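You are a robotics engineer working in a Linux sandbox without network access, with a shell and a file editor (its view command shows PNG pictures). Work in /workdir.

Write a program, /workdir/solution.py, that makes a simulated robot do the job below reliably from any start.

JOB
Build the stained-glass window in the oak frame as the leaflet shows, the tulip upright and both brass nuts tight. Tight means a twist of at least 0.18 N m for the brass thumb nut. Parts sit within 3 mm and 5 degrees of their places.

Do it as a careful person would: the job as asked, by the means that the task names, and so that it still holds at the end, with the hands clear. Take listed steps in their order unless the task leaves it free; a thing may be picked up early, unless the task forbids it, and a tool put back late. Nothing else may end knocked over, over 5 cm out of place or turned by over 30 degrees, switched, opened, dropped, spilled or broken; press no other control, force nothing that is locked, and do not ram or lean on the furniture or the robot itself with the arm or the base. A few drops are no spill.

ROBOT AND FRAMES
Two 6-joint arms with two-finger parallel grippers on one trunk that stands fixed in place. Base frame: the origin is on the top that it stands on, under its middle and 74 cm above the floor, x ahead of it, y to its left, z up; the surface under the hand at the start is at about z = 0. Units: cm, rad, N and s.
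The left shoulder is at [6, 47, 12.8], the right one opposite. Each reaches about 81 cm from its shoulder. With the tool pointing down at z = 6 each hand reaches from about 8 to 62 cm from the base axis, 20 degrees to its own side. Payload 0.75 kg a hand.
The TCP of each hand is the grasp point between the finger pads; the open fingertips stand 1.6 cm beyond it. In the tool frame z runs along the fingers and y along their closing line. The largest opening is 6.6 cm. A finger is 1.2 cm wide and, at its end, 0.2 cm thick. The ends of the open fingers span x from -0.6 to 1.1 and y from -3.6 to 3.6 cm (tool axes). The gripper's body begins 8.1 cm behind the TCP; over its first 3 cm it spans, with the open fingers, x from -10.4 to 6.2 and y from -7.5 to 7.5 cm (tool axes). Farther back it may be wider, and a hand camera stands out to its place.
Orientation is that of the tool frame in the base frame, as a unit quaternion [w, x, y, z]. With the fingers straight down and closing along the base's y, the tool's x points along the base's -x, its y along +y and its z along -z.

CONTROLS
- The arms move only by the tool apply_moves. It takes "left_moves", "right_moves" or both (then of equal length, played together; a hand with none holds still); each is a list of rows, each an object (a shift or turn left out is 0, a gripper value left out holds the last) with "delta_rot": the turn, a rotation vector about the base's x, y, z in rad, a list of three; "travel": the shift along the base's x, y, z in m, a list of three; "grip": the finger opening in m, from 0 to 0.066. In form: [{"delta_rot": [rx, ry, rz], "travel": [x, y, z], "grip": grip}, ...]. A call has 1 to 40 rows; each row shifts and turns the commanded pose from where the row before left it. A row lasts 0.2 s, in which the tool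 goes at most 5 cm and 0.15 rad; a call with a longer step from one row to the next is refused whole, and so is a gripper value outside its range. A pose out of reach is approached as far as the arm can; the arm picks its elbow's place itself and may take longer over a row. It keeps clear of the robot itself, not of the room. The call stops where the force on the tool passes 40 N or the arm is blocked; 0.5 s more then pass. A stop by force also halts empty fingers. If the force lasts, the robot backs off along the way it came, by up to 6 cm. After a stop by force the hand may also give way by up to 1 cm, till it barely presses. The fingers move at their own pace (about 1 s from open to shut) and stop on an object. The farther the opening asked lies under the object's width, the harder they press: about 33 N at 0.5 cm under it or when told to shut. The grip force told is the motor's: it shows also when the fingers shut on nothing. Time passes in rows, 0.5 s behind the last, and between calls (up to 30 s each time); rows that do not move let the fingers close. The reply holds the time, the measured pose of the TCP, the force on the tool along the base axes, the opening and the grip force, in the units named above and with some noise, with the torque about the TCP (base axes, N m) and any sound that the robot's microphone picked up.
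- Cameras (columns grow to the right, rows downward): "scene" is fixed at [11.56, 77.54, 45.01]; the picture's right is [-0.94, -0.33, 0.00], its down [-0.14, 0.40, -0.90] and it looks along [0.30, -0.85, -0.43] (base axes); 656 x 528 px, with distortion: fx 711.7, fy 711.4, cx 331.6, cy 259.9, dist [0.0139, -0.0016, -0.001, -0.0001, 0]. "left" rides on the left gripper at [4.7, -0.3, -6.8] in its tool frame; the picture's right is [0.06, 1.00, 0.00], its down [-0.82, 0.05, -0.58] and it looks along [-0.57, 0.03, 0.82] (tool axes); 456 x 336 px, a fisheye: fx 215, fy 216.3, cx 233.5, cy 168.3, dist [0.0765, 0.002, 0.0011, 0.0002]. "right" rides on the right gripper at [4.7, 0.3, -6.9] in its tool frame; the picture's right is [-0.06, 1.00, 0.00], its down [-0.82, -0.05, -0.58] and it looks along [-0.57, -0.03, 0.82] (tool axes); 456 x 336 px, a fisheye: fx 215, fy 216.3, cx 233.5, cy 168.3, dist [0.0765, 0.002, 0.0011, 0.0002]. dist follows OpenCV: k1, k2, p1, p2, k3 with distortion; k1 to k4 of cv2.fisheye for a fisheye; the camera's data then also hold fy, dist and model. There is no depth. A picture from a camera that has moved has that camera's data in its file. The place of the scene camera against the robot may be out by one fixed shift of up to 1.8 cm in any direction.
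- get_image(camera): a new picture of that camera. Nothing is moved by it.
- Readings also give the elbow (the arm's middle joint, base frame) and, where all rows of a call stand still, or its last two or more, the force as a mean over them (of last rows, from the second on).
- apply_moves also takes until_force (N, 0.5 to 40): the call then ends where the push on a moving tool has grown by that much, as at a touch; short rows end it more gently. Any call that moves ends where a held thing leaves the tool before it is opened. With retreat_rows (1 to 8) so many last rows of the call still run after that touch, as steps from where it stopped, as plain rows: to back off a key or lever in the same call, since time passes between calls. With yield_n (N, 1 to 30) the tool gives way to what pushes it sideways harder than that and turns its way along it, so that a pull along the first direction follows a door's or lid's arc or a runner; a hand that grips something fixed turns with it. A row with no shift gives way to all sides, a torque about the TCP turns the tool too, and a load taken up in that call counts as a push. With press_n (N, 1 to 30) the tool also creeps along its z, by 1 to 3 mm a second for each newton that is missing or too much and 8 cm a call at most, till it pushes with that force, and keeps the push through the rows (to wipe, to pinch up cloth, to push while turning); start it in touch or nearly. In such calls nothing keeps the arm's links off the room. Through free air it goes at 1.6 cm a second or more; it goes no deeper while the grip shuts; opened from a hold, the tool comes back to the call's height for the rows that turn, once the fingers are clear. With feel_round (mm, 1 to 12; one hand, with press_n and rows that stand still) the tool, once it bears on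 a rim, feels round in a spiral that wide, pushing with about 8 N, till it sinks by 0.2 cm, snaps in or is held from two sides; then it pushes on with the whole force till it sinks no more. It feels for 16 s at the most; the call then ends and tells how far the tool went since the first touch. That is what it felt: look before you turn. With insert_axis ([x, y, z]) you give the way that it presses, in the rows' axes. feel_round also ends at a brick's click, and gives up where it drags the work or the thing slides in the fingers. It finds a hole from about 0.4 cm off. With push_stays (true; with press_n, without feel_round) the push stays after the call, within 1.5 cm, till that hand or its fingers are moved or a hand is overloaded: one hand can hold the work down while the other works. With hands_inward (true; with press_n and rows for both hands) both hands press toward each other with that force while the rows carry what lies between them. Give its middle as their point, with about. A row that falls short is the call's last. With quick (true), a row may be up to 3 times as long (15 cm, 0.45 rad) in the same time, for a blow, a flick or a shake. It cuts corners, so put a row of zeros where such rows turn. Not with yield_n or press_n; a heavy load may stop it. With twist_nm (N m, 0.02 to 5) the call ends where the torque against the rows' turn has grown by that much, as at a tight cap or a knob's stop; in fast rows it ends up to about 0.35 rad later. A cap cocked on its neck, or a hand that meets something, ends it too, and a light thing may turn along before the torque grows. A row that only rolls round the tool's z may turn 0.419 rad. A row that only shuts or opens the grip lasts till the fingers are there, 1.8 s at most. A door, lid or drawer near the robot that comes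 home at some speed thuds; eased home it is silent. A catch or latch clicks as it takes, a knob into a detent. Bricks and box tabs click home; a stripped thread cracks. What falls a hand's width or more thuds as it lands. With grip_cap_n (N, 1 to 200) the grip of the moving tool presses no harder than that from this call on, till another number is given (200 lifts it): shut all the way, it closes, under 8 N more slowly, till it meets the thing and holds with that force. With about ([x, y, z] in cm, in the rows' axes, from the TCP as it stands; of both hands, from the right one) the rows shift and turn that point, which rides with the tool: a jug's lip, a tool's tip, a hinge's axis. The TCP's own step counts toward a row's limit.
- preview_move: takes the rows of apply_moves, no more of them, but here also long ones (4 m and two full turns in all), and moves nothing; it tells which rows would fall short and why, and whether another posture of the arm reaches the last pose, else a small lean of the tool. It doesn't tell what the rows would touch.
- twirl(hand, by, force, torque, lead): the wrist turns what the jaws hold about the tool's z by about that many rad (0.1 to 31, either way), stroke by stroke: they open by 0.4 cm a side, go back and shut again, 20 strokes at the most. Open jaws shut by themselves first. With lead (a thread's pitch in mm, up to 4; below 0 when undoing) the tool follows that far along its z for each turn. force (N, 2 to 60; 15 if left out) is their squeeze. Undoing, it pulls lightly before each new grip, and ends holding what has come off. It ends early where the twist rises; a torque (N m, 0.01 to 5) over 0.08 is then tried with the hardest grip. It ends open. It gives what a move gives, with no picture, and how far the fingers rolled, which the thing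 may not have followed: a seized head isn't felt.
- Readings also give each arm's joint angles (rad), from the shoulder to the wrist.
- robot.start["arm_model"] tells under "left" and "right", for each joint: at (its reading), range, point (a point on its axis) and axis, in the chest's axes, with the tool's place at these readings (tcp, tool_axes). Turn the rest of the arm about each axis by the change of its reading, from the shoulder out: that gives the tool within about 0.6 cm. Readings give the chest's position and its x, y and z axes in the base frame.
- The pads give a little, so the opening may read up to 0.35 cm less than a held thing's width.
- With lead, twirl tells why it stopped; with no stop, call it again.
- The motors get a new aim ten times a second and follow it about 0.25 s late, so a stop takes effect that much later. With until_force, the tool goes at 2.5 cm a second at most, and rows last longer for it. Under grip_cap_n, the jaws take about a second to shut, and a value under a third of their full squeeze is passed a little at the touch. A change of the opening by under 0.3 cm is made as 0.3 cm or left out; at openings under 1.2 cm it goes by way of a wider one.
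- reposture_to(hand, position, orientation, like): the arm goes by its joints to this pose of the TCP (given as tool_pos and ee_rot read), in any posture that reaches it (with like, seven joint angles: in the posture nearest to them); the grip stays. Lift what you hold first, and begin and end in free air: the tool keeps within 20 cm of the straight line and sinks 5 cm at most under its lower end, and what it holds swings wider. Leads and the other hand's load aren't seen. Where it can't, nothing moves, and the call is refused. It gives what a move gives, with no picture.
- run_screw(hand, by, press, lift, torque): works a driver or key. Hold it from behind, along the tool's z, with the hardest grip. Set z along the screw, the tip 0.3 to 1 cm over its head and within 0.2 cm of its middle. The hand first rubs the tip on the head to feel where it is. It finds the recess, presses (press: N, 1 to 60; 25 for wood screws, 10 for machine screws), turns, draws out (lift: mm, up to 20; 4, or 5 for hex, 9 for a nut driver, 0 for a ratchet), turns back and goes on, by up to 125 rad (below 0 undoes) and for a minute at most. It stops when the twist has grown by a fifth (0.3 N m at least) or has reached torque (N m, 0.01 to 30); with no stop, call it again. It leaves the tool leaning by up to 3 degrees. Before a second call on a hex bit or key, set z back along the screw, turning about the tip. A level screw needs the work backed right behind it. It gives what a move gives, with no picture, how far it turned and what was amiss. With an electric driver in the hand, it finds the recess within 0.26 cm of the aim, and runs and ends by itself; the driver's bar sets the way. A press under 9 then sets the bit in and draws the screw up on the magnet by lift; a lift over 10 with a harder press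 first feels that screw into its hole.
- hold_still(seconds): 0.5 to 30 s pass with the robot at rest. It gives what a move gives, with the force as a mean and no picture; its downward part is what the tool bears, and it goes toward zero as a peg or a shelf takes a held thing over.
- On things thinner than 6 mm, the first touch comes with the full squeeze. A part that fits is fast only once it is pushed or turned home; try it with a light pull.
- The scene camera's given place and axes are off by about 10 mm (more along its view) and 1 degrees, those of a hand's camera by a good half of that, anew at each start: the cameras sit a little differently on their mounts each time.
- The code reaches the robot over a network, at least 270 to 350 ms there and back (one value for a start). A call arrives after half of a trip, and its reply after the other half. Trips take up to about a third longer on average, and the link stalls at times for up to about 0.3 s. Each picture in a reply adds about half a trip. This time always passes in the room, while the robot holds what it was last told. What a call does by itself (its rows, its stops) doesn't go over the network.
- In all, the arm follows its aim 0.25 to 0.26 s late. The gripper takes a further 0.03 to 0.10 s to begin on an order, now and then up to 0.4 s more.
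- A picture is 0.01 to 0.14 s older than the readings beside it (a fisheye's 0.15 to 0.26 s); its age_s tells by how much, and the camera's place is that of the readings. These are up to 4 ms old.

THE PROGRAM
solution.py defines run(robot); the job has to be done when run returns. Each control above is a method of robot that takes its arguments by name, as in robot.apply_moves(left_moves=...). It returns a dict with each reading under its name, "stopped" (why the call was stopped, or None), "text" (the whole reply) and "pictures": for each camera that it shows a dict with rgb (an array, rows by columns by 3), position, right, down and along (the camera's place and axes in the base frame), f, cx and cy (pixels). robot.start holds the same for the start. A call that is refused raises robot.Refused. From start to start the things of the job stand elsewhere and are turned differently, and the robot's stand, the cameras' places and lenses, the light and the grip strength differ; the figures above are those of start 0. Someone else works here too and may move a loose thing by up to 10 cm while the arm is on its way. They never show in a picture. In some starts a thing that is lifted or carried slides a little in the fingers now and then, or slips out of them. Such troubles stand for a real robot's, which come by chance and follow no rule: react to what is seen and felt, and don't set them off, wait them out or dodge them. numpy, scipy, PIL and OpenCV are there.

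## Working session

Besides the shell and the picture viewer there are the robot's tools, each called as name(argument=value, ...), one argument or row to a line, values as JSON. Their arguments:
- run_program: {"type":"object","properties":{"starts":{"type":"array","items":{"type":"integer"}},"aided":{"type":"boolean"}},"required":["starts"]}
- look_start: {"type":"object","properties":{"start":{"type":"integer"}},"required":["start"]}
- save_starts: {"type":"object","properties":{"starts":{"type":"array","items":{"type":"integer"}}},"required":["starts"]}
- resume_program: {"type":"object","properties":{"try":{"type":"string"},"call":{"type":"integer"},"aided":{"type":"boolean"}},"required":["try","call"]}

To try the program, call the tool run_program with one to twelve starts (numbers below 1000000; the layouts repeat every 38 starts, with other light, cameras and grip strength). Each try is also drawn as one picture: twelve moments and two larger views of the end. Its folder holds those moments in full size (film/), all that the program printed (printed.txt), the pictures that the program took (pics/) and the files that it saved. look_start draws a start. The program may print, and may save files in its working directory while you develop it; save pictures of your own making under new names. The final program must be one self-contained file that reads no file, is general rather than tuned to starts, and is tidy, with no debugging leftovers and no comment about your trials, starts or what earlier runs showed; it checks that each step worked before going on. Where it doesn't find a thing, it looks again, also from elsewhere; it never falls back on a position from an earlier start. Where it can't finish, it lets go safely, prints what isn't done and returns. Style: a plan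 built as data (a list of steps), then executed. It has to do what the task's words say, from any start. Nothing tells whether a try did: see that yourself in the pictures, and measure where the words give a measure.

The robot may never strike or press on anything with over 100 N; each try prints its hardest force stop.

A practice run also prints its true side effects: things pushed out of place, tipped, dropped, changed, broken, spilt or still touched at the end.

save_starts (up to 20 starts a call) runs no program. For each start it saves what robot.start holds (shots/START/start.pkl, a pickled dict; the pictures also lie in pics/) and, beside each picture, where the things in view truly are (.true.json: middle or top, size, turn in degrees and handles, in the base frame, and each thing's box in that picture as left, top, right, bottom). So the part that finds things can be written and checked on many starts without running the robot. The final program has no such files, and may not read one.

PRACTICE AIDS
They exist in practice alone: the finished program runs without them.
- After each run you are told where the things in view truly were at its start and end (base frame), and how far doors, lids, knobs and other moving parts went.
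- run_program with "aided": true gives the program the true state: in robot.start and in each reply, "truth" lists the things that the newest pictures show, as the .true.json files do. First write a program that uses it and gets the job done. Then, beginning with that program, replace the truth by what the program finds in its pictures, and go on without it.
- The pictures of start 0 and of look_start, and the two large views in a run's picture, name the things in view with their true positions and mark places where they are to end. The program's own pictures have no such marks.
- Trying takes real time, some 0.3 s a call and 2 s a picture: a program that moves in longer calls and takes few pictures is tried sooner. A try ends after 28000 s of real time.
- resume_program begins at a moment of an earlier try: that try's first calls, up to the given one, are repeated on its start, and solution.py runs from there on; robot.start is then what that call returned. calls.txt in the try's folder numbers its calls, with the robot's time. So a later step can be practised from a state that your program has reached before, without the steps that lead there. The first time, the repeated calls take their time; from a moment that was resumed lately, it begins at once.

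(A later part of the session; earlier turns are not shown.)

run_program(
  starts=[676,678,680,681,682,661,662,671,650,672,674,667],
  aided=true,
)

```text
start 676: the program ran to its end; ended at 2073 s after 738 calls; force stops 0; side effects: none; picture: runs/026_start676/film.png
truly, at the start (base frame, cm): oak frame middle [33.2, 0.6, 11.0], turned 82.0 degrees; long lead strip middle [38.5, -22.9, 10.0], turned -92.0 degrees; long lead strip middle [38.2, -28.8, 10.0], turned -92.0 degrees; short lead strip middle [51.6, -16.3, 0.6], turned -8.0 degrees; short lead strip middle [34.9, -41.5, 0.6], turned 114.0 degrees; short lead strip middle [17.5, -7.2, 0.6], turned -43.0 degrees; blue pane middle [35.0, 26.2, 4.6], turned -71.0 degrees; leaf pane middle [24.2, 31.7, 4.6], turned -71.0 degrees; blue pane middle [16.1, 29.0, 4.6], turned -71.0 degrees; amber pane middle [26.9, 23.5, 4.6], turned -71.0 degrees; tulip pane middle [18.8, 20.8, 4.6], turned -71.0 degrees; amber pane middle [32.2, 34.4, 4.6], turned -71.0 degrees; top rail middle [45.9, -32.5, 1.0], turned 109.0 degrees; brass thumb nut middle [44.6, 12.3, 1.5], turned -178.0 degrees; brass thumb nut middle [16.4, -21.7, 2.3], turned 102.0 degrees; pane rack middle [25.5, 27.6, 1.0], turned -71.0 degrees
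truly, at the end (base frame, cm): oak frame middle [33.1, 0.6, 11.0], turned 82.0 degrees; long lead strip middle [32.7, -2.6, 10.0], turned -98.0 degrees; long lead strip middle [33.5, 3.8, 10.0], turned -98.0 degrees; short lead strip middle [33.1, 0.6, 11.3], turned 82.0 degrees; short lead strip middle [32.3, -5.8, 11.3], turned 82.0 degrees; short lead strip middle [34.0, 6.9, 11.3], turned -97.0 degrees; blue pane middle [32.3, -5.8, 7.2], turned -98.0 degrees; leaf pane middle [33.1, 0.6, 7.2], turned 82.0 degrees; blue pane middle [34.0, 7.0, 7.2], turned 82.0 degrees; amber pane middle [32.3, -5.8, 15.4], turned -98.0 degrees; tulip pane middle [33.1, 0.6, 15.4], turned -97.0 degrees; amber pane middle [34.0, 6.9, 15.4], turned -98.0 degrees; top rail middle [33.1, 0.5, 19.7], turned 83.0 degrees; brass thumb nut middle [31.8, -9.8, 22.2], turned 134.0 degrees; brass thumb nut middle [34.5, 11.0, 22.2], turned 39.0 degrees; burr shaft middle [41.5, 52.5, 7.5], turned -90.0 degrees
done 14 t=2072 cpu=124 []

start 678: the program ran to its end; ended at 1757 s after 643 calls; force stops 0; side effects: none; picture: runs/026_start678/film.png
truly, at the start (base frame, cm): oak frame middle [41.4, -12.5, 11.0], turned -179.0 degrees; long lead strip middle [38.7, -26.0, 10.0], turned -94.0 degrees; long lead strip middle [38.3, -31.8, 10.0], turned -94.0 degrees; short lead strip middle [17.4, -1.5, 0.6], turned -157.0 degrees; short lead strip middle [12.2, -17.8, 0.6], turned -31.0 degrees; short lead strip middle [10.3, -30.1, 0.6], turned 162.0 degrees; blue pane middle [32.0, 14.4, 4.6], turned -88.0 degrees; leaf pane middle [23.2, 22.6, 4.6], turned -88.0 degrees; blue pane middle [14.7, 22.3, 4.6], turned -88.0 degrees; amber pane middle [23.5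, 14.0, 4.6], turned -88.0 degrees; tulip pane middle [15.0, 13.7, 4.6], turned -88.0 degrees; amber pane middle [31.7, 23.0, 4.6], turned -88.0 degrees; top rail middle [38.0, -41.7, 1.5], turned -29.0 degrees; brass thumb nut middle [2.3, -13.7, 1.5], turned -163.0 degrees; brass thumb nut middle [45.5, -28.5, 1.5], turned -85.0 degrees; strip board middle [28.1, -30.5, 1.9], turned -94.0 degrees
truly, at the end (base frame, cm): oak frame middle [41.4, -12.5, 11.0], turned -179.0 degrees; long lead strip middle [38.2, -12.6, 10.0], turned 180.0 degrees; long lead strip middle [44.6, -12.5, 10.0], turned 1.0 degrees; short lead strip middle [17.4, -1.5, 0.6], turned -157.0 degrees; short lead strip middle [35.0, -12.6, 11.3], turned 0.0 degrees; short lead strip middle [41.4, -12.5, 11.3], turned 1.0 degrees; blue pane middle [35.0, -12.6, 7.2], turned -180.0 degrees; leaf pane middle [41.4, -12.5, 7.2], turned 1.0 degrees; blue pane middle [47.9, -12.5, 7.2], turned -179.0 degrees; amber pane middle [23.5, 14.0, 4.6], turned -88.0 degrees; tulip pane middle [15.0, 13.7, 4.6], turned -88.0 degrees; amber pane middle [31.7, 23.0, 4.6], turned -88.0 degrees; top rail middle [37.9, -41.8, 1.5], turned -29.0 degrees; brass thumb nut middle [2.3, -13.7, 1.5], turned -163.0 degrees; brass thumb nut middle [45.5, -28.5, 1.5], turned -85.0 degrees; burr shaft middle [36.5, 47.5, 7.5], turned -90.0 degrees
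done 7 t=1757 cpu=252 ['0@60:the long strip jams', '0@66:the long strip has slid in the fingers', '0@123:the long strip has slid in the fingers', '0@155:the long strip has slid in the fingers', '1@294:the long strip jams', '7@573:no hand can bring the short strip to its pla', '7@579:no hand can bring the short strip to its pla', '7@583:no hand can bring the short strip to its pla', '7@587:no hand can bring the short strip to its pla', '7@591:no hand can bring the short strip to its pla', '7@599:the short strip is not seen where it was', '7@603:no hand can bring the short strip to its pla']

start 680: the program ran to its end; ended at 2478 s after 884 calls; force stops 0; side effects: none; picture: runs/026_start680/film.png
truly, at the start (base frame, cm): oak frame middle [35.2, -1.6, 11.0], turned -92.0 degrees; long lead strip middle [44.5, -21.2, 10.0], turned -90.0 degrees; long lead strip middle [44.5, -27.1, 10.0], turned -90.0 degrees; short lead strip middle [53.3, -5.8, 0.6], turned -125.0 degrees; short lead strip middle [25.1, -2.8, 0.6], turned -178.0 degrees; short lead strip middle [33.6, -37.8, 0.6], turned -162.0 degrees; blue pane middle [40.3, 20.6, 4.6], turned -117.0 degrees; leaf pane middle [36.6, 32.1, 4.6], turned -117.0 degrees; blue pane middle [29.0, 35.9, 4.6], turned -117.0 degrees; amber pane middle [32.7, 24.4, 4.6], turned -117.0 degrees; tulip pane middle [25.1, 28.2, 4.6], turned -117.0 degrees; amber pane middle [44.1, 28.2, 4.6], turned -117.0 degrees; top rail middle [29.4, -28.0, 1.8], turned -174.0 degrees; brass thumb nut middle [35.0, -22.2, 2.3], turned 83.0 degrees; brass thumb nut middle [44.4, -5.3, 1.5], turned 151.0 degrees; strip board middle [34.2, -26.4, 1.9], turned -90.0 degrees
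truly, at the end (base frame, cm): oak frame middle [35.0, -1.4, 11.0], turned -91.0 degrees; long lead strip middle [35.1, 1.8, 10.0], turned -91.0 degrees; long lead strip middle [34.9, -4.6, 10.0], turned -91.0 degrees; short lead strip middle [35.0, -1.4, 11.3], turned -91.0 degrees; short lead strip middle [35.1, 5.0, 11.3], turned -91.0 degrees; short lead strip middle [34.9, -7.8, 11.3], turned 88.0 degrees; blue pane middle [35.2, 5.1, 7.2], turned 89.0 degrees; leaf pane middle [35.0, -1.4, 7.2], turned 89.0 degrees; blue pane middle [34.9, -7.8, 7.2], turned 88.0 degrees; amber pane middle [34.9, -7.7, 15.4], turned -92.0 degrees; tulip pane middle [35.0, -1.4, 15.4], turned 89.0 degrees; amber pane middle [35.2, 5.0, 15.4], turned 89.0 degrees; top rail middle [35.0, -1.4, 19.7], turned 89.0 degrees; brass thumb nut middle [35.2, 9.1, 22.2], turned -93.0 degrees; brass thumb nut middle [34.8, -11.8, 22.2], turned 90.0 degrees; burr shaft middle [41.5, 52.5, 7.5], turned -90.0 degrees
done 14 t=2478 cpu=186 ['1@114:the long strip has slid in the fingers', '1@128:the long strip has slid in the fingers', '1@134:the long strip has slid in the fingers', '6@344:the short strip rests on another side', '7@387:the short strip rests on another side', '11@558:the top rail has slipped out of the fingers', '11@568:the top rail is not seen where it was', '13@725:the brass nut has slipped out of the finger']

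start 681: the program ran to its end; ended at 2219 s after 812 calls; force stops 0; side effects: none; picture: runs/026_start681/film.png
truly, at the start (base frame, cm): oak frame middle [31.3, -2.1, 11.0], turned 3.0 degrees; long lead strip middle [43.7, -21.8, 10.0], turned -90.0 degrees; long lead strip middle [43.7, -27.7, 10.0], turned -90.0 degrees; short lead strip middle [50.7, -22.9, 0.6], turned -177.0 degrees; short lead strip middle [17.8, -29.4, 0.6], turned -103.0 degrees; short lead strip middle [40.6, -39.9, 0.6], turned -1.0 degrees; blue pane middle [41.8, 22.9, 4.6], turned -61.0 degrees; leaf pane middle [30.2, 26.3, 4.6], turned -61.0 degrees; blue pane middle [22.7, 22.2, 4.6], turned -61.0 degrees; amber pane middle [34.3, 18.8, 4.6], turned -61.0 degrees; tulip pane middle [26.9, 14.7, 4.6], turned -61.0 degrees; amber pane middle [37.6, 30.4, 4.6], turned -61.0 degrees; top rail middle [30.3, -26.3, 1.8], turned 82.0 degrees; brass thumb nut middle [55.9, -12.5, 1.5], turned 166.0 degrees; brass thumb nut middle [48.4, -36.6, 1.5], turned -30.0 degrees; strip board middle [33.5, -27.0, 1.9], turned -90.0 degrees
truly, at the end (base frame, cm): oak frame middle [31.3, -2.2, 11.0], turned 3.0 degrees; long lead strip middle [28.2, -2.4, 10.0], turned 3.0 degrees; long lead strip middle [34.6, -2.0, 10.0], turned 3.0 degrees; short lead strip middle [31.4, -2.2, 11.3], turned -177.0 degrees; short lead strip middle [37.8, -1.9, 11.3], turned 3.0 degrees; short lead strip middle [24.9, -2.5, 11.3], turned -177.0 degrees; blue pane middle [37.8, -1.9, 7.2], turned 3.0 degrees; leaf pane middle [31.4, -2.2, 7.2], turned 3.0 degrees; blue pane middle [24.9, -2.5, 7.2], turned 3.0 degrees; amber pane middle [24.9, -2.5, 15.4], turned -177.0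 degrees; tulip pane middle [31.3, -2.2, 15.4], turned -177.0 degrees; amber pane middle [37.7, -1.9, 15.4], turned 3.0 degrees; top rail middle [31.4, -2.2, 19.7], turned 3.0 degrees; brass thumb nut middle [41.8, -1.7, 22.2], turned 145.0 degrees; brass thumb nut middle [20.9, -2.7, 22.2], turned -71.0 degrees; burr shaft middle [41.5, 52.5, 7.5], turned -90.0 degrees
done 14 t=2219 cpu=124 []

start 682: the program ran to its end; ended at 2539 s after 913 calls; force stops 0; side effects: none; picture: runs/026_start682/film.png
truly, at the start (base frame, cm): oak frame middle [24.0, -3.6, 11.0], turned -17.0 degrees; long lead strip middle [46.6, -27.4, 10.0], turned -85.0 degrees; long lead strip middle [47.1, -33.3, 10.0], turned -85.0 degrees; short lead strip middle [20.7, -19.8, 0.6], turned 60.0 degrees; short lead strip middle [37.3, -39.7, 1.4], turned 103.0 degrees; short lead strip middle [27.9, -37.9, 1.4], turned -105.0 degrees; blue pane middle [37.7, 13.3, 4.6], turned -108.0 degrees; leaf pane middle [32.3, 24.1, 4.6], turned -108.0 degrees; blue pane middle [24.2, 26.7, 4.6], turned -108.0 degrees; amber pane middle [29.6, 15.9, 4.6], turned -108.0 degrees; tulip pane middle [21.5, 18.5, 4.6], turned -108.0 degrees; amber pane middle [40.3, 21.4, 4.6], turned -108.0 degrees; top rail middle [53.5, -37.6, 1.5], turned -174.0 degrees; brass thumb nut middle [35.0, -49.2, 1.5], turned 17.0 degrees; brass thumb nut middle [47.0, -15.4, 1.5], turned 78.0 degrees; window leaflet middle [55.9, 16.0, 13.3], turned -90.0 degrees
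truly, at the end (base frame, cm): oak frame middle [24.0, -3.6, 11.0], turned -17.0 degrees; long lead strip middle [27.1, -4.5, 10.0], turned -17.0 degrees; long lead strip middle [20.9, -2.7, 10.0], turned 163.0 degrees; short lead strip middle [30.1, -5.4, 11.3], turned -17.0 degrees; short lead strip middle [24.0, -3.6, 11.3], turned 163.0 degrees; short lead strip middle [17.8, -1.7, 11.3], turned 163.0 degrees; blue pane middle [30.1, -5.4, 7.2], turned 164.0 degrees; leaf pane middle [24.0, -3.6, 7.2], turned 163.0 degrees; blue pane middle [17.8, -1.7, 7.2], turned 163.0 degrees; amber pane middle [30.1, -5.4, 15.4], turned 164.0 degrees; tulip pane middle [24.0, -3.6, 15.4], turned -17.0 degrees; amber pane middle [17.8, -1.7, 15.4], turned 163.0 degrees; top rail middle [23.9, -3.6, 19.7], turned -17.0 degrees; brass thumb nut middle [34.0, -6.6, 22.2], turned -151.0 degrees; brass thumb nut middle [14.0, -0.6, 22.2], turned 151.0 degrees; burr shaft middle [36.5, 42.5, 7.5], turned -90.0 degrees
done 14 t=2539 cpu=135 ['7@403:the short strip rests on another side', '12@621:the brass nut has slipped out of the finger']

start 661: the program ran to its end; ended at 2404 s after 835 calls; force stops 0; side effects: none; picture: runs/026_start661/film.png
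truly, at the start (base frame, cm): oak frame middle [38.7, -1.9, 11.0], turned -96.0 degrees; long lead strip middle [38.1, -26.9, 10.0], turned -100.0 degrees; long lead strip middle [37.2, -32.7, 10.0], turned -100.0 degrees; short lead strip middle [21.4, -13.2, 0.6], turned -171.0 degrees; short lead strip middle [51.9, -9.9, 0.6], turned -153.0 degrees; short lead strip middle [13.6, -11.1, 0.6], turned -90.0 degrees; blue pane middle [31.9, 20.6, 4.6], turned -118.0 degrees; leaf pane middle [28.4, 32.1, 4.6], turned -118.0 degrees; blue pane middle [20.9, 36.1, 4.6], turned -118.0 degrees; amber pane middle [24.4, 24.5, 4.6], turned -118.0 degrees; tulip pane middle [16.9, 28.5, 4.6], turned -118.0 degrees; amber pane middle [35.9, 28.2, 4.6], turned -118.0 degrees; top rail middle [10.6, -19.2, 1.3], turned 3.0 degrees; brass thumb nut middle [20.0, 1.3, 1.5], turned 161.0 degrees; brass thumb nut middle [48.3, -21.7, 1.5], turned 137.0 degrees; pane rack middle [26.4, 28.3, 1.0], turned -118.0 degrees
truly, at the end (base frame, cm): oak frame middle [38.9, -1.9, 11.0], turned -95.0 degrees; long lead strip middle [38.6, -5.1, 10.0], turned -95.0 degrees; long lead strip middle [39.2, 1.3, 10.0], turned -95.0 degrees; short lead strip middle [38.3, -8.2, 11.3], turned -96.0 degrees; short lead strip middle [39.5, 4.5, 11.3], turned -95.0 degrees; short lead strip middle [38.9, -1.9, 11.3], turned -95.0 degrees; blue pane middle [38.3, -8.3, 7.2], turned 84.0 degrees; leaf pane middle [38.9, -1.9, 7.2], turned 85.0 degrees; blue pane middle [39.5, 4.5, 7.2], turned 85.0 degrees; amber pane middle [38.4, -8.2, 15.4], turned -96.0 degrees; tulip pane middle [38.9, -1.9, 15.4], turned -95.0 degrees; amber pane middle [39.5, 4.4, 15.4], turned 85.0 degrees; top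 rail middle [38.8, -1.8, 19.7], turned -95.0 degrees; brass thumb nut middle [39.8, 8.5, 22.2], turned -180.0 degrees; brass thumb nut middle [37.9, -12.3, 22.2], turned 71.0 degrees; burr shaft middle [41.5, 52.5, 7.5], turned -90.0 degrees
done 14 t=2404 cpu=150 ['6@327:the short strip has slipped out of the finge']

start 662: the program ran to its end; ended at 1285 s after 488 calls; force stops 0; side effects: none; picture: runs/026_start662/film.png
truly, at the start (base frame, cm): oak frame middle [38.6, -6.9, 11.0], turned -179.0 degrees; long lead strip middle [40.6, -26.1, 10.0], turned -90.0 degrees; long lead strip middle [40.6, -32.0, 10.0], turned -90.0 degrees; short lead strip middle [33.0, -36.1, 1.4], turned 105.0 degrees; short lead strip middle [12.9, -31.8, 0.6], turned 50.0 degrees; short lead strip middle [14.0, -9.4, 0.6], turned 86.0 degrees; blue pane middle [32.7, 9.3, 4.6], turned -96.0 degrees; leaf pane middle [25.2, 18.8, 4.6], turned -96.0 degrees; blue pane middle [16.7, 19.7, 4.6], turned -96.0 degrees; amber pane middle [24.2, 10.2, 4.6], turned -96.0 degrees; tulip pane middle [15.8, 11.2, 4.6], turned -96.0 degrees; amber pane middle [33.6, 17.8, 4.6], turned -96.0 degrees; top rail middle [17.7, -19.7, 1.0], turned -177.0 degrees; brass thumb nut middle [29.7, -43.4, 1.5], turned 157.0 degrees; brass thumb nut middle [44.9, -15.4, 1.5], turned -111.0 degrees; strip board middle [30.3, -31.2, 1.9], turned -90.0 degrees
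truly, at the end (base frame, cm): oak frame middle [38.6, -6.9, 11.0], turned -179.0 degrees; long lead strip middle [41.0, -23.3, 10.3], turned -125.0 degrees; long lead strip middle [35.4, -7.0, 10.0], turned 2.0 degrees; short lead strip middle [27.1, -34.4, 0.5], turned 116.0 degrees; short lead strip middle [12.9, -31.8, 0.6], turned 50.0 degrees; short lead strip middle [14.0, -7.9, 0.6], turned 85.0 degrees; blue pane middle [32.7, 9.3, 4.6], turned -96.0 degrees; leaf pane middle [25.2, 18.8, 4.6], turned -96.0 degrees; blue pane middle [16.7, 19.7, 4.6], turned -96.0 degrees; amber pane middle [24.2, 10.2, 4.6], turned -96.0 degrees; tulip pane middle [15.8, 11.2, 4.6], turned -96.0 degrees; amber pane middle [33.6, 17.8, 4.6], turned -96.0 degrees; top rail middle [16.4, -12.4, 1.0], turned 174.0 degrees; brass thumb nut middle [29.7, -43.4, 1.5], turned 157.0 degrees; brass thumb nut middle [44.9, -15.4, 1.5], turned -111.0 degrees; burr shaft middle [36.5, 47.5, 7.5], turned -90.0 degrees
done 1 t=1285 cpu=143 ['0@38:the long strip has slipped out of the fingers', '0@48:the long strip is not seen where it was', '0@58:the long strip is not seen where it was', '0@136:the long strip has slid in the fingers', '0@142:the long strip has slid in the fingers', '0@211:the long strip has slid in the fingers', '0@287:the long strip has slid in the fingers', '0@360:the long strip has slid in the fingers', '1@419:no hand can bring the long strip to its plac', '1@426:no hand can bring the long strip to its plac', '1@430:no hand can bring the long strip to its plac', '1@434:no hand can bring the long strip to its plac']

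start 671: the program ran to its end; ended at 3219 s after 1202 calls; force stops 0; side effects: none; picture: runs/026_start671/film.png
truly, at the start (base frame, cm): oak frame middle [50.6, -4.3, 11.0], turned -174.0 degrees; long lead strip middle [45.2, -23.5, 10.0], turned -89.0 degrees; long lead strip middle [45.4, -29.4, 10.0], turned -89.0 degrees; short lead strip middle [32.0, -33.9, 1.4], turned 109.0 degrees; short lead strip middle [27.2, -2.1, 0.6], turned -101.0 degrees; short lead strip middle [50.6, -20.2, 0.6], turned -94.0 degrees; blue pane middle [40.2, 23.3, 4.6], turned -83.0 degrees; leaf pane middle [30.7, 30.9, 4.6], turned -83.0 degrees; blue pane middle [22.3, 29.9, 4.6], turned -83.0 degrees; amber pane middle [31.7, 22.3, 4.6], turned -83.0 degrees; tulip pane middle [23.3, 21.3, 4.6], turned -83.0 degrees; amber pane middle [39.2, 31.8, 4.6], turned -83.0 degrees; top rail middle [18.9, -12.6, 1.0], turned -7.0 degrees; brass thumb nut middle [48.8, 8.1, 1.5], turned 2.0 degrees; brass thumb nut middle [6.4, -20.6, 1.5], turned 81.0 degrees; pane rack middle [31.2, 26.6, 1.0], turned -83.0 degrees
truly, at the end (base frame, cm): oak frame middle [48.9, -7.4, 11.0], turned -172.0 degrees; long lead strip middle [45.7, -7.9, 10.0], turned 8.0 degrees; long lead strip middle [52.1, -6.9, 10.0], turned 8.0 degrees; short lead strip middle [55.2, -6.5, 11.3], turned 8.0 degrees; short lead strip middle [42.5, -8.3, 11.3], turned -172.0 degrees; short lead strip middle [48.9, -7.4, 11.3], turned -172.0 degrees; blue pane middle [55.2, -6.5, 7.2], turned -172.0 degrees; leaf pane middle [48.9, -7.4, 7.2], turned 8.0 degrees; blue pane middle [42.6, -8.4, 7.2], turned 8.0 degrees; amber pane middle [42.6, -8.3, 15.4], turned 8.0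 degrees; tulip pane middle [48.9, -7.4, 15.4], turned -172.0 degrees; amber pane middle [55.3, -6.5, 15.4], turned 8.0 degrees; top rail middle [49.0, -7.3, 19.7], turned -172.0 degrees; brass thumb nut middle [59.2, -5.9, 22.2], turned -19.0 degrees; brass thumb nut middle [38.6, -8.9, 22.2], turned -115.0 degrees; burr shaft middle [41.5, 52.5, 7.5], turned -90.0 degrees
done 13 t=3219 cpu=166 ['7@457:the short strip rests on another side', '12@817:the brass nut is not seen where it was', '13@1148:the fingers missed the nut', '13@1152:the brass nut is not seen where it was', '13@1156:the brass nut is not seen where it was', '13@1160:the brass nut is not seen where it was', '13@1164:the brass nut is not seen where it was', '13@1168:the brass nut is not seen where it was', '13@1172:the brass nut is not seen where it was', '13@1176:the brass nut is not seen where it was', '13@1180:the brass nut is not seen where it was', '13@1184:the brass nut is not seen where it was']

start 650: the program ran to its end; ended at 726 s after 276 calls; force stops 0; side effects: wh ll pane1 is still touched; picture: runs/026_start650/film.png
truly, at the start (base frame, cm): oak frame middle [33.2, -3.3, 11.0], turned 89.0 degrees; long lead strip middle [38.2, -28.7, 10.0], turned -93.0 degrees; long lead strip middle [37.9, -34.6, 10.0], turned -93.0 degrees; short lead strip middle [46.6, -11.1, 0.6], turned -53.0 degrees; short lead strip middle [33.7, -32.7, 1.4], turned 118.0 degrees; short lead strip middle [18.3, -23.9, 0.5], turned 178.0 degrees; blue pane middle [40.7, 19.9, 4.6], turned -81.0 degrees; leaf pane middle [30.9, 27.0, 4.6], turned -81.0 degrees; blue pane middle [22.5, 25.7, 4.6], turned -81.0 degrees; amber pane middle [32.3, 18.5, 4.6], turned -81.0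 degrees; tulip pane middle [23.9, 17.2, 4.6], turned -81.0 degrees; amber pane middle [39.3, 28.4, 4.6], turned -81.0 degrees; top rail middle [24.5, -47.9, 1.4], turned 52.0 degrees; brass thumb nut middle [19.4, -15.4, 1.5], turned -87.0 degrees; brass thumb nut middle [45.7, -0.2, 1.5], turned -47.0 degrees; strip board middle [27.7, -33.4, 1.9], turned -93.0 degrees
truly, at the end (base frame, cm): oak frame middle [33.2, -3.3, 11.0], turned 89.0 degrees; long lead strip middle [33.1, -6.5, 10.0], turned 89.0 degrees; long lead strip middle [33.3, -0.1, 10.0], turned -92.0 degrees; short lead strip middle [46.6, -11.1, 0.6], turned -53.0 degrees; short lead strip middle [33.7, -32.7, 1.4], turned 118.0 degrees; short lead strip middle [18.3, -23.9, 0.5], turned 178.0 degrees; blue pane middle [40.7, 19.9, 4.6], turned -81.0 degrees; leaf pane middle [31.4, 1.5, 35.5], turned 122.0 degrees; blue pane middle [33.1, -9.7, 7.2], turned 89.0 degrees; amber pane middle [32.3, 18.5, 4.6], turned -81.0 degrees; tulip pane middle [23.9, 17.2, 4.6], turned -81.0 degrees; amber pane middle [39.3, 28.4, 4.6], turned -81.0 degrees; top rail middle [24.5, -47.9, 1.4], turned 52.0 degrees; brass thumb nut middle [19.4, -15.4, 1.5], turned -87.0 degrees; brass thumb nut middle [45.7, -0.2, 1.5], turned -47.0 degrees; strip board middle [27.7, -33.4, 1.9], turned -93.0 degrees
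done 3 t=726 cpu=62 ['1@90:the long strip has slipped out of the fingers', '2@147:the blue pane has slid in the fingers', '3@207:the leaf pane has slid in the fingers', '3@212:the left arm is stopped on its way', '3@216:the left arm is stopped on its way', '3@220:the left arm is stopped on its way', '3@224:the left arm is stopped on its way', '3@228:the left arm is stopped on its way', '3@232:the left arm is stopped on its way', '3@236:the left arm is stopped on its way', '3@240:the left arm is stopped on its way', '3@244:the left arm is stopped on its way']

start 672: the program ran to its end; ended at 2583 s after 929 calls; force stops 0; side effects: none; picture: runs/026_start672/film.png
truly, at the start (base frame, cm): oak frame middle [37.4, 0.3, 11.0], turned -82.0 degrees; long lead strip middle [49.0, -24.2, 10.0], turned -80.0 degrees; long lead strip middle [50.0, -30.1, 10.0], turned -80.0 degrees; short lead strip middle [23.5, -3.1, 0.6], turned -105.0 degrees; short lead strip middle [14.3, -5.5, 0.6], turned -71.0 degrees; short lead strip middle [25.6, -30.1, 0.5], turned -79.0 degrees; blue pane middle [44.7, 28.3, 4.6], turned -63.0 degrees; leaf pane middle [33.2, 32.1, 4.6], turned -63.0 degrees; blue pane middle [25.6, 28.2, 4.6], turned -63.0 degrees; amber pane middle [37.1, 24.4, 4.6], turned -63.0 degrees; tulip pane middle [29.5, 20.6, 4.6], turned -63.0 degrees; amber pane middle [40.8, 35.9, 4.6], turned -63.0 degrees; top rail middle [37.0, -43.2, 1.4], turned 170.0 degrees; brass thumb nut middle [51.7, -1.6, 1.5], turned -88.0 degrees; brass thumb nut middle [54.3, -7.0, 1.5], turned 118.0 degrees; pane rack middle [35.1, 28.2, 1.0], turned -63.0 degrees
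truly, at the end (base frame, cm): oak frame middle [37.5, 0.3, 11.0], turned -82.0 degrees; long lead strip middle [37.9, -2.8, 10.0], turned -82.0 degrees; long lead strip middle [37.1, 3.5, 10.0], turned -82.0 degrees; short lead strip middle [37.5, 0.3, 11.3], turned -82.0 degrees; short lead strip middle [38.4, -6.0, 11.3], turned -82.0 degrees; short lead strip middle [36.6, 6.7, 11.3], turned 98.0 degrees; blue pane middle [38.3, -6.0, 7.2], turned -82.0 degrees; leaf pane middle [37.5, 0.3, 7.2], turned 98.0 degrees; blue pane middle [36.7, 6.6, 7.2], turned -82.0 degrees; amber pane middle [36.6, 6.7, 15.4], turned 98.0 degrees; tulip pane middle [37.5, 0.3, 15.4], turned -82.0 degrees; amber pane middle [38.4, -6.0, 15.4], turned 97.0 degrees; top rail middle [37.5, 0.3, 19.7], turned -82.0 degrees; brass thumb nut middle [36.1, 10.7, 22.2], turned -142.0 degrees; brass thumb nut middle [38.9, -10.0, 22.2], turned 106.0 degrees; burr shaft middle [41.5, 52.5, 7.5], turned -90.0 degrees
done 14 t=2583 cpu=157 ['5@267:the short strip has slid in the fingers', '6@339:the short strip rests on another side']

start 674: the program ran to its end; ended at 3809 s after 1134 calls; force stops 0; side effects: none; picture: runs/026_start674/film.png
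truly, at the start (base frame, cm): oak frame middle [26.3, -4.5, 11.0], turned -83.0 degrees; long lead strip middle [39.4, -27.8, 10.0], turned -70.0 degrees; long lead strip middle [41.4, -33.4, 10.0], turned -70.0 degrees; short lead strip middle [17.0, -39.0, 0.6], turned -33.0 degrees; short lead strip middle [38.7, -1.6, 0.6], turned 50.0 degrees; short lead strip middle [32.3, -26.4, 0.5], turned 30.0 degrees; blue pane middle [33.7, 24.7, 4.6], turned -60.0 degrees; leaf pane middle [22.1, 28.0, 4.6], turned -60.0 degrees; blue pane middle [14.7, 23.8, 4.6], turned -60.0 degrees; amber pane middle [26.3, 20.5, 4.6], turned -60.0 degrees; tulip pane middle [18.9, 16.3, 4.6], turned -60.0 degrees; amber pane middle [29.5, 32.2, 4.6], turned -60.0 degrees; top rail middle [41.4, -38.3, 1.8], turned 14.0 degrees; brass thumb nut middle [11.9, -9.4, 1.5], turned 105.0 degrees; brass thumb nut middle [42.0, -8.4, 1.5], turned -133.0 degrees; strip board middle [31.6, -36.3, 1.9], turned -70.0 degrees
truly, at the end (base frame, cm): oak frame middle [26.3, -4.5, 11.0], turned -83.0 degrees; long lead strip middle [25.9, -1.2, 10.0], turned 97.0 degrees; long lead strip middle [26.7, -7.6, 10.0], turned -83.0 degrees; short lead strip middle [17.0, -39.0, 0.6], turned -33.0 degrees; short lead strip middle [38.7, -1.6, 0.6], turned 50.0 degrees; short lead strip middle [32.3, -26.4, 0.5], turned 30.0 degrees; blue pane middle [27.1, -10.9, 7.2], turned -84.0 degrees; leaf pane middle [26.4, -4.4, 7.2], turned -83.0 degrees; blue pane middle [9.6, 32.3, 3.0], turned 32.0 degrees; amber pane middle [26.3, 20.5, 4.6], turned -60.0 degrees; tulip pane middle [18.9, 16.3, 4.6], turned -60.0 degrees; amber pane middle [29.5, 32.2, 4.6], turned -60.0 degrees; top rail middle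 [41.4, -38.3, 1.8], turned 14.0 degrees; brass thumb nut middle [11.9, -9.4, 1.5], turned 105.0 degrees; brass thumb nut middle [42.0, -8.4, 1.5], turned -133.0 degrees; burr shaft middle [36.5, 47.5, 7.5], turned -90.0 degrees
done 4 t=3809 cpu=1464 ['TIMEOUT', '0@37:the long strip has slipped out of the fingers', '0@176:the long strip has slid in the fingers', '1@326:the long strip does not come into a hand tha', '4@444:the blue pane has slipped out of the fingers', '4@500:the blue pane is nowhere to be seen', '4@556:the blue pane is nowhere to be seen', '4@612:the blue pane is nowhere to be seen', '4@669:the blue pane is nowhere to be seen', '4@726:the blue pane is nowhere to be seen', '4@783:the blue pane is nowhere to be seen', '4@841:the blue pane is nowhere to be seen']

start 667: the program ran to its end; ended at 3368 s after 1254 calls; force stops 0; side effects: none; picture: runs/026_start667/film.png
truly, at the start (base frame, cm): oak frame middle [19.1, -9.0, 11.0], turned 178.0 degrees; long lead strip middle [55.1, -24.3, 10.0], turned -89.0 degrees; long lead strip middle [55.2, -30.2, 10.0], turned -89.0 degrees; short lead strip middle [30.9, -25.0, 1.1], turned 51.0 degrees; short lead strip middle [15.8, 1.7, 0.6], turned 69.0 degrees; short lead strip middle [44.5, -11.7, 0.6], turned 69.0 degrees; blue pane middle [41.9, 16.1, 4.6], turned -114.0 degrees; leaf pane middle [37.6, 27.4, 4.6], turned -114.0 degrees; blue pane middle [29.8, 30.8, 4.6], turned -114.0 degrees; amber pane middle [34.1, 19.5, 4.6], turned -114.0 degrees; tulip pane middle [26.4, 23.0, 4.6], turned -114.0 degrees; amber pane middle [45.4, 23.9, 4.6], turned -114.0 degrees; top rail middle [50.1, -39.1, 1.0], turned 179.0 degrees; brass thumb nut middle [38.3,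 -32.0, 2.3], turned -165.0 degrees; brass thumb nut middle [36.4, -4.7, 1.5], turned 127.0 degrees; strip board middle [44.9, -29.7, 1.9], turned -89.0 degrees
truly, at the end (base frame, cm): oak frame middle [19.1, -9.2, 11.0], turned 178.0 degrees; long lead strip middle [15.9, -9.1, 10.0], turned -2.0 degrees; long lead strip middle [22.3, -9.3, 10.0], turned 178.0 degrees; short lead strip middle [19.1, -9.2, 11.3], turned -2.0 degrees; short lead strip middle [25.5, -9.4, 11.3], turned -2.0 degrees; short lead strip middle [12.8, -9.0, 11.3], turned 178.0 degrees; blue pane middle [12.7, -9.0, 7.2], turned 178.0 degrees; leaf pane middle [19.2, -9.2, 7.2], turned 178.0 degrees; blue pane middle [25.6, -9.4, 7.2], turned -2.0 degrees; amber pane middle [12.8, -9.0, 15.4], turned 178.0 degrees; tulip pane middle [19.1, -9.2, 15.4], turned -2.0 degrees; amber pane middle [25.5, -9.4, 15.4], turned -2.0 degrees; top rail middle [19.1, -9.3, 19.7], turned 178.0 degrees; brass thumb nut middle [29.6, -9.5, 22.2], turned 139.0 degrees; brass thumb nut middle [8.7, -8.9, 22.2], turned 36.0 degrees; burr shaft middle [41.5, 47.5, 7.5], turned -90.0 degrees
done 14 t=3368 cpu=189 ['1@156:the long strip has slid in the fingers', '1@239:the long strip has slid in the fingers', '1@336:the long strip has slid in the fingers', '6@611:the short strip has slid in the fingers', '7@637:the short strip is not seen where it was', '7@647:the short strip rests on another side']
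```

```bash
cd /workdir && grep -vE "^  pic|^   try|^CK|held-err|  see |^    at|  aim|  hold" runs/026_start650/log.txt | cut -c1-220 | tail -70
```

```text
STEP 3 leaf pane
  reach 191 leaf pane [30.79 26.85  4.6 ] left w 0.4 open 2.4 cost 11.28 askew [0. 0. 0.] misses 0
  shut 199 0.3 lean 30 [-0.04  0.    0.08  0.    0.08  0.  ]
 over 203 release 4.0 lean 30 frame-err [-0.28 -0.18]
TROUBLE 207 the leaf pane has slid in the fingers
 HANDOVER 207
  STOP 210 out of reach 
  STOP 212 out of reach 
TROUBLE 212 the left arm is stopped on its way
 HANDOVER 212
  STOP 214 out of reach 
  STOP 216 out of reach 
TROUBLE 216 the left arm is stopped on its way
 HANDOVER 216
  STOP 218 out of reach 
  STOP 220 out of reach 
TROUBLE 220 the left arm is stopped on its way
 HANDOVER 220
  STOP 222 out of reach 
  STOP 224 out of reach 
TROUBLE 224 the left arm is stopped on its way
 HANDOVER 224
  STOP 226 out of reach 
  STOP 228 out of reach 
TROUBLE 228 the left arm is stopped on its way
 HANDOVER 228
  STOP 230 out of reach 
  STOP 232 out of reach 
TROUBLE 232 the left arm is stopped on its way
 HANDOVER 232
  STOP 234 out of reach 
  STOP 236 out of reach 
TROUBLE 236 the left arm is stopped on its way
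 HANDOVER 236
  STOP 238 out of reach 
  STOP 240 out of reach 
TROUBLE 240 the left arm is stopped on its way
 HANDOVER 240
  STOP 242 out of reach 
  STOP 244 out of reach 
TROUBLE 244 the left arm is stopped on its way
 HANDOVER 244
  STOP 246 out of reach 
  STOP 248 out of reach 
TROUBLE 248 the left arm is stopped on its way
 HANDOVER 248
  STOP 250 out of reach 
  STOP 252 out of reach 
TROUBLE 252 the left arm is stopped on its way
 HANDOVER 252
  STOP 254 out of reach 
  STOP 256 out of reach 
TROUBLE 256 the left arm is stopped on its way
 HANDOVER 256
  STOP 258 out of reach 
  STOP 260 out of reach 
TROUBLE 260 the left arm is stopped on its way
GIVE UP the left arm is stopped on its way
 PUTDOWN 260 [17.1   7.27  0.95]
  STOP 262 out of reach 
  STOP 264 out of reach 
 PUTDOWN 264 [15.01 12.75  0.95]
  STOP 266 out of reach 
  STOP 268 out of reach 
 PUTDOWN 268 [13.44 32.74  0.95]
  STOP 270 out of reach 
  STOP 272 out of reach 
  STOP 274 out of reach 
  STOP 276 out of reach 
END 3 ['1@90:the long strip has slipped out of the fingers', '2@147:the blue pane has slid in the fingers', '3@207:the leaf pane has slid in the fingers', '3@212:the left arm is stopped on its way', '3@216:the left arm i
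```

```bash
cd /workdir && cat src/50_motion.py src/45_clear.py
```

```text
# ---------------------------------------------------------------- moving

EMPTY = 0.12


def paced(side, points, step, spin):
    """Points along a dense path of joint angles, one for each row, that start and end gently."""
    tools = link_poses(side, points)[:, TOOL]
    turns = norm(Rotation.from_matrix(tools[1:, :3, :3] @ tools[:-1, :3, :3].swapaxes(1, 2)).as_rotvec())
    effort = np.max([norm(np.diff(tools[:, :3, 3], axis=0)) / step, turns / spin,
                     np.abs(np.diff(points, axis=0)).max(1) / (1.5 * spin)], 0)
    effort = np.r_[0, np.cumsum(effort + 1e-9)]
    speeds = np.r_[0.25, 0.65, np.ones(max(0, int(np.ceil(effort[-1] - 1.8)))), 0.65, 0.25]
    marks = np.cumsum(speeds) / speeds.sum() * effort[-1]
    return np.array([np.interp(marks, effort, column) for column in points.T]).T


def straight(arm, start, end, count=12):
    """The readings along the straight way between two poses of the tool."""
    return arm.joints_for(np.array([blend(start, end, share) for share in np.linspace(0, 1, count)]))


class Driver:
    """Moves the arms, and makes up for their sag and for the friction in their joints."""

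    def __init__(self, robot, world):
        self.robot, self.world, self.stop = robot, world, None

    def take(self, reply):
        for arm in self.world.arms:
            self.world.arm_moved(arm, solve_joints(arm.side, tool_reading(arm.side, reply)))
            arm.opening = reply[arm.side + '_grip_width']
            arm.push = reply.get(arm.side + '_mean force', reply[arm.side + '_ft_force'])[2]
        return reply

    def check_loads(self):
        for arm in self.world.arms:
            if arm.load and arm.opening < EMPTY:
                thing, arm.load = arm.load, None
                self.world.lose(thing)
                raise Trouble(f'the {thing.name} has slipped out of the fingers')

    def play(self, arm, rows, **options):
        """Plays rows, and tells whether they ran to their end."""
        for first in range(0, len(rows), 40):
            try:
                reply = self.take(self.robot.apply_moves(**{arm.side + '_moves': rows[first:first + 40]}, **options))
            except self.robot.Refused as refusal:
                arm.command = arm.joints + slackness(arm.side, arm.joints)[0][0]
                raise Trouble(f'a move was refused: {refusal}')
            self.stop = reply['stopped'] or ('out of reach' if 'out of reach' in reply['text'] else None)
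            if self.stop:
                if arm.load:
                    self.take(self.robot.hold_still(seconds=0.6))
                arm.command = arm.joints + slackness(arm.side, arm.joints)[0][0]
            self.check_loads()
            if self.stop:
                return False
        return True

    def command(self, arm, commands, **options):
        lead_in = np.linspace(arm.command, commands[0], int(way_between(arm.command, commands[0]) / 1.5) + 1, endpoint=False)
        tools = link_poses(arm.side, np.r_[lead_in, commands])[:, TOOL]
        steps = np.diff(np.round(tools[:, :3, 3] - tools[0, :3, 3], 2), axis=0) / 100
        rows = [{'travel': list(step), 'delta_rot': list(twist_of(b @ invert(a))[3:])}
                for step, a, b in zip(steps, tools, tools[1:])] + [{}, {}]
        arm.command = commands[-1].copy()
        return self.play(arm, rows, **options)

    def follow(self, arm, joints, touching=False, **options):
        """Leads the readings through these rows of joint angles."""
        start, lead, commands = arm.joints, np.zeros(6), []
        for a, b, sag, friction in zip(np.r_[[start], joints], joints, *slackness(arm.side, joints)):
            lead = np.clip(lead + (b - a) / 0.0015, -1, 1)
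            commands.append(b + sag + friction * lead)
        whole = self.command(arm, np.array(commands), **options)
        if whole and not touching:
            self.anchor(arm, lead * (np.abs(lead) == 1) * (np.abs(joints - start).max(0) > 0.004))
        return whole

    def anchor(self, arm, turned):
        """Corrects what is thought to be commanded by where the joints came to rest, given how they last turned."""
        (sag,), (friction,) = slackness(arm.side, arm.joints)
        arm.command += 0.7 * np.abs(turned) * (arm.joints + sag + friction * turned - arm.command)
        arm.command = arm.command.clip(arm.joints + sag - 1.3 * friction, arm.joints + sag + 1.3 * friction)

    def relax(self, arm):
        """Takes the strain off an arm that bears on something."""
        self.follow(arm, np.tile(arm.joints, (2, 1)), touching=True)

    def glide(self, arm, target, step=1.2, **options):
        """Moves the tool straight to a pose."""
        points = straight(arm, arm.world(), target)
        if joint_room(arm.side, points).min() < -0.06:
            raise Trouble('a pose is out of reach')
        return self.follow(arm, paced(arm.side, within_limits(arm.side, points), step, 0.06 * step), **options)

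    def settle(self, arm, target, onward, **options):
        """Brings the tool to a pose such that every joint arrives turning as it will on the way onward."""
        goal = arm.joints_for(target)
        way = arm.joints_for(shift(*onward) @ target) - goal
        if joint_room(arm.side, goal) < -0.03 or np.abs(goal - arm.joints).max() > 1.0:
            raise Trouble('a pose is out of reach')
        before = goal - np.where(way < 0, -1, 1) * np.maximum(np.abs(way), 0.005)
        legs = [paced(arm.side, np.linspace(a, b, 12), 1.2, 0.07) for a, b in ((arm.joints, before), (before, goal))]
        return self.follow(arm, np.concatenate(legs), **options)

    def travel(self, arm, goal):
        """Brings an arm to these readings, round whatever is in the way."""
        load = arm.load and (arm.load.kind.shape, arm.load.place)
        for pace in (1.5, 0.8):
            for margin in (2.5, 1.8, 1.2, 0.7):
                path = find_path(arm, within_limits(arm.side, goal), self.world.obstacles(arm), load, margin)
                if path:
                    break
            else:
                raise Trouble(f'the {arm.side} arm finds no way')
            legs = [paced(arm.side, np.linspace(a, b, 30), pace * margin, 0.12) for a, b in zip(path, path[1:])]
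            if self.follow(arm, np.concatenate(legs)):
                return
        raise Trouble(f'the {arm.side} arm is stopped on its way')

    def park(self, arm):
        outward = np.sign(SHOULDERS[arm.side][1])
        goal = solve_joints(arm.side, shift(30, 42 * outward, 33) @ turn(Z, -0.3 * outward) @ turn(Y, np.pi - 0.3))
        if way_between(arm.joints, goal) > 6:
            self.travel(arm, goal)

    def grip(self, arm, opening):
        if opening == 0 or abs(opening - arm.opening) > 0.1:
            self.play(arm, [{'grip': opening / 100}, {}])


# ---------------------------------------------------------------- keeping clear

UPPER_SHAPE = Shape([box(3.0, 4.5, (0, 25), BLACK), box((-3.0, 9.0), 6.5, (25, 33.5), BLACK)], 1.0)
FORE_SHAPE = Shape([box(3.2, 4.8, (-3, 20), BLACK), box(3.5, 3.8, (20, 33.5), BLACK)], 1.0)
ARM_BALLS = ((UPPER, [(0, 0, 17), (1.5, -3.3, 29.5), (1.5, 3.3, 29.5)], 5.2),
             (FORE, [(0, 0, z) for z in range(0, 31, 5)], 5.6))
ARM_RADII = np.concatenate([[radius] * len(centres) for _, centres, radius in ARM_BALLS])


def fixed_shapes(*solids):
    return [(Shape([solid], 20.0), np.eye(4)) for solid in solids]


TRUNK = [(Shape([lathe([(5.5, 0), (5.5, 90)], BLACK, sides=12)], 1.0), np.eye(4))] + [
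    (Shape([lathe([(10.5, 0), (10.5, 8), (8.5, 16)], BLACK, sides=12)], 1.0), shift(*at[:2])) for at in SHOULDERS.values()]
UNSEEN_THINGS = fixed_shapes(box((12, 80), (-35, 45), (0, 22.5), ANY))
UNSEEN_LEAFLET = fixed_shapes(box((48, 80), (-15, 45), (0, 27), ANY))


def room_shapes(side_wall=-60.0, front_wall=66.0, neighbour=42.0):
    """The table, the two walls, the next kit on the table and the robot's trunk."""
    return fixed_shapes(box(200, 200, (-50, 0), TABLE), box(200, (side_wall - 50, side_wall), 200, ANY),
                        box((front_wall, front_wall + 50), 200, 200, ANY),
                        box((20, 80), (neighbour, 90), (0, 17), ANY)) + TRUNK


def separation(moving, places, fixed, cap):
    """The gap between two shapes, for many poses of the first in the frame of the second."""
    gaps = fixed.gaps(carry(places, moving.corners), cap)
    centres = carry(places, moving.middle[None])[:, 0]
    reach = np.ptp(centres, axis=0) / 2 + norm(moving.half) + cap
    rim = fixed.rim[(np.abs(fixed.rim - (centres.min(0) + centres.max(0)) / 2) < reach).all(1)]
    return np.minimum(gaps, moving.gaps(carry(invert(places), rim), cap)) if len(rim) else gaps


def shape_clearance(moving, places, obstacles, cap):
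    """The gap between a shape and the obstacles, for many poses of it, up to `cap`."""
    gaps, centres = np.full(len(places), float(cap)), carry(places, moving.middle[None])[:, 0]
    for shape, place in obstacles:
        back = invert(place)
        near = (shape.rough_distance(carry(back, centres)) < norm(moving.half) + cap) & (gaps > -0.3)
        if near.any():
            gaps[near] = np.minimum(gaps[near], separation(moving, back @ places[near], shape, cap))
    return gaps


def clearance(arm, joints, obstacles, opening=None, load=None, cap=3.0):
    """The gap between an arm and the obstacles for rows of readings; `load` is a shape and its pose in the hand."""
    links = link_poses(arm.side, joints + arm.offsets)
    balls = np.concatenate([carry(links[:, link], np.array(centres, float)) for link, centres, _ in ARM_BALLS], 1)
    tools, hand = links[:, TOOL] @ arm.place, hand_shape(round(arm.opening if opening is None else opening, 1))
    gaps = np.minimum(shape_clearance(hand, tools, obstacles, cap), wrist_leeway(joints))
    if load:
        gaps = np.minimum(gaps, shape_clearance(load[0], tools @ load[1], obstacles, cap))
    for shape, place in obstacles:
        if norm(place[:2, 3] - SHOULDERS[arm.side][:2]) > 0.01:
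            gaps = np.minimum(gaps, shape.gaps(carry(invert(place), balls), cap, ARM_RADII))
    return gaps


JOINT_REACH = np.array([50.0, 45.0, 40.0, 22.0, 24.0, 12.0])


def way_between(a, b):
    """Roughly how far, in cm, the hand goes between two sets of joint angles."""
    return norm((a - b) * JOINT_REACH)


def find_path(arm, goal, obstacles, load=None, margin=2.5):
    """Joint angles that lead from the arm's posture to the goal, or None; only near its ends the way may pass closer."""
    ends = np.array([arm.joints, goal])
    end_gaps = clearance(arm, ends, obstacles, load=load, cap=margin)
    low, high = joint_limits(arm.side)

    def free_part(a, b):
        """The points from a toward b, as far as they are clear."""
        points = np.linspace(a, b, int(way_between(a, b) / 2.0) + 2)[1:]
        need = np.minimum(margin, (end_gaps - 0.2 + 0.02 * margin ** 2 * way_between(points[:, None], ends)).min(1))
        for first in range(0, len(points), 24):
            part = slice(first, first + 24)
            blocked = clearance(arm, points[part], obstacles, load=load, cap=margin) < need[part] - 1e-6
            if blocked.any():
                return points[:first + blocked.argmax()], False
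        return points, True

    def grow(tree, toward):
        nearest = min(tree, key=lambda branch: way_between(branch[-1], toward))
        points, whole = free_part(nearest[-1], toward)
        if len(points) > 1 or whole:
            tree += [nearest + [point] for point in points[::-1][0 if whole else 1::8][::-1]]
        return whole

    def straighten(path):
        for _ in range(10):
            dense = np.concatenate([np.linspace(a, b, 4, endpoint=False) for a, b in zip(path, path[1:])] + [path[-1:]])
            i, j = np.sort(RANDOM.integers(len(dense), size=2))
            if j // 4 > i // 4 and j % 4 + (j // 4 - i // 4 - 1) and free_part(dense[i], dense[j])[1]:
                path = path[:(i + 3) // 4] + [dense[i], dense[j]] + path[j // 4 + 1:]
        return path

    if free_part(*ends)[1]:
        return list(ends)
    trees = [[ends[0]]], [[ends[1]]]
    for tree, end in zip(trees, ends):
        tool = arm.tool_at(end)
        for way in (-tool[:3, 2], Z):
            for distance in (4, 8, 13):
                grow(tree, arm.joints_for(shift(*way * distance) @ tool).clip(low, high))
    for attempt in range(150):
        side, wide = attempt % 2, min(0.1 + attempt / 60, 1.0)
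        sample = ends[side] + RANDOM.uniform(0, wide) * (ends[1 - side] - ends[side])
        sample += RANDOM.uniform(0.1, 0.9) * np.array([0, -0.8, 0, 0, -0.2, 0]) + RANDOM.normal(0, 0.7 * wide, 6)
        count = len(trees[side])
        grow(trees[side], sample.clip(low, high))
        if len(trees[side]) > count and grow(trees[1 - side], trees[side][-1][-1]):
            return straighten(trees[0][-1] + trees[1][-1][-2::-1])
    return None
```

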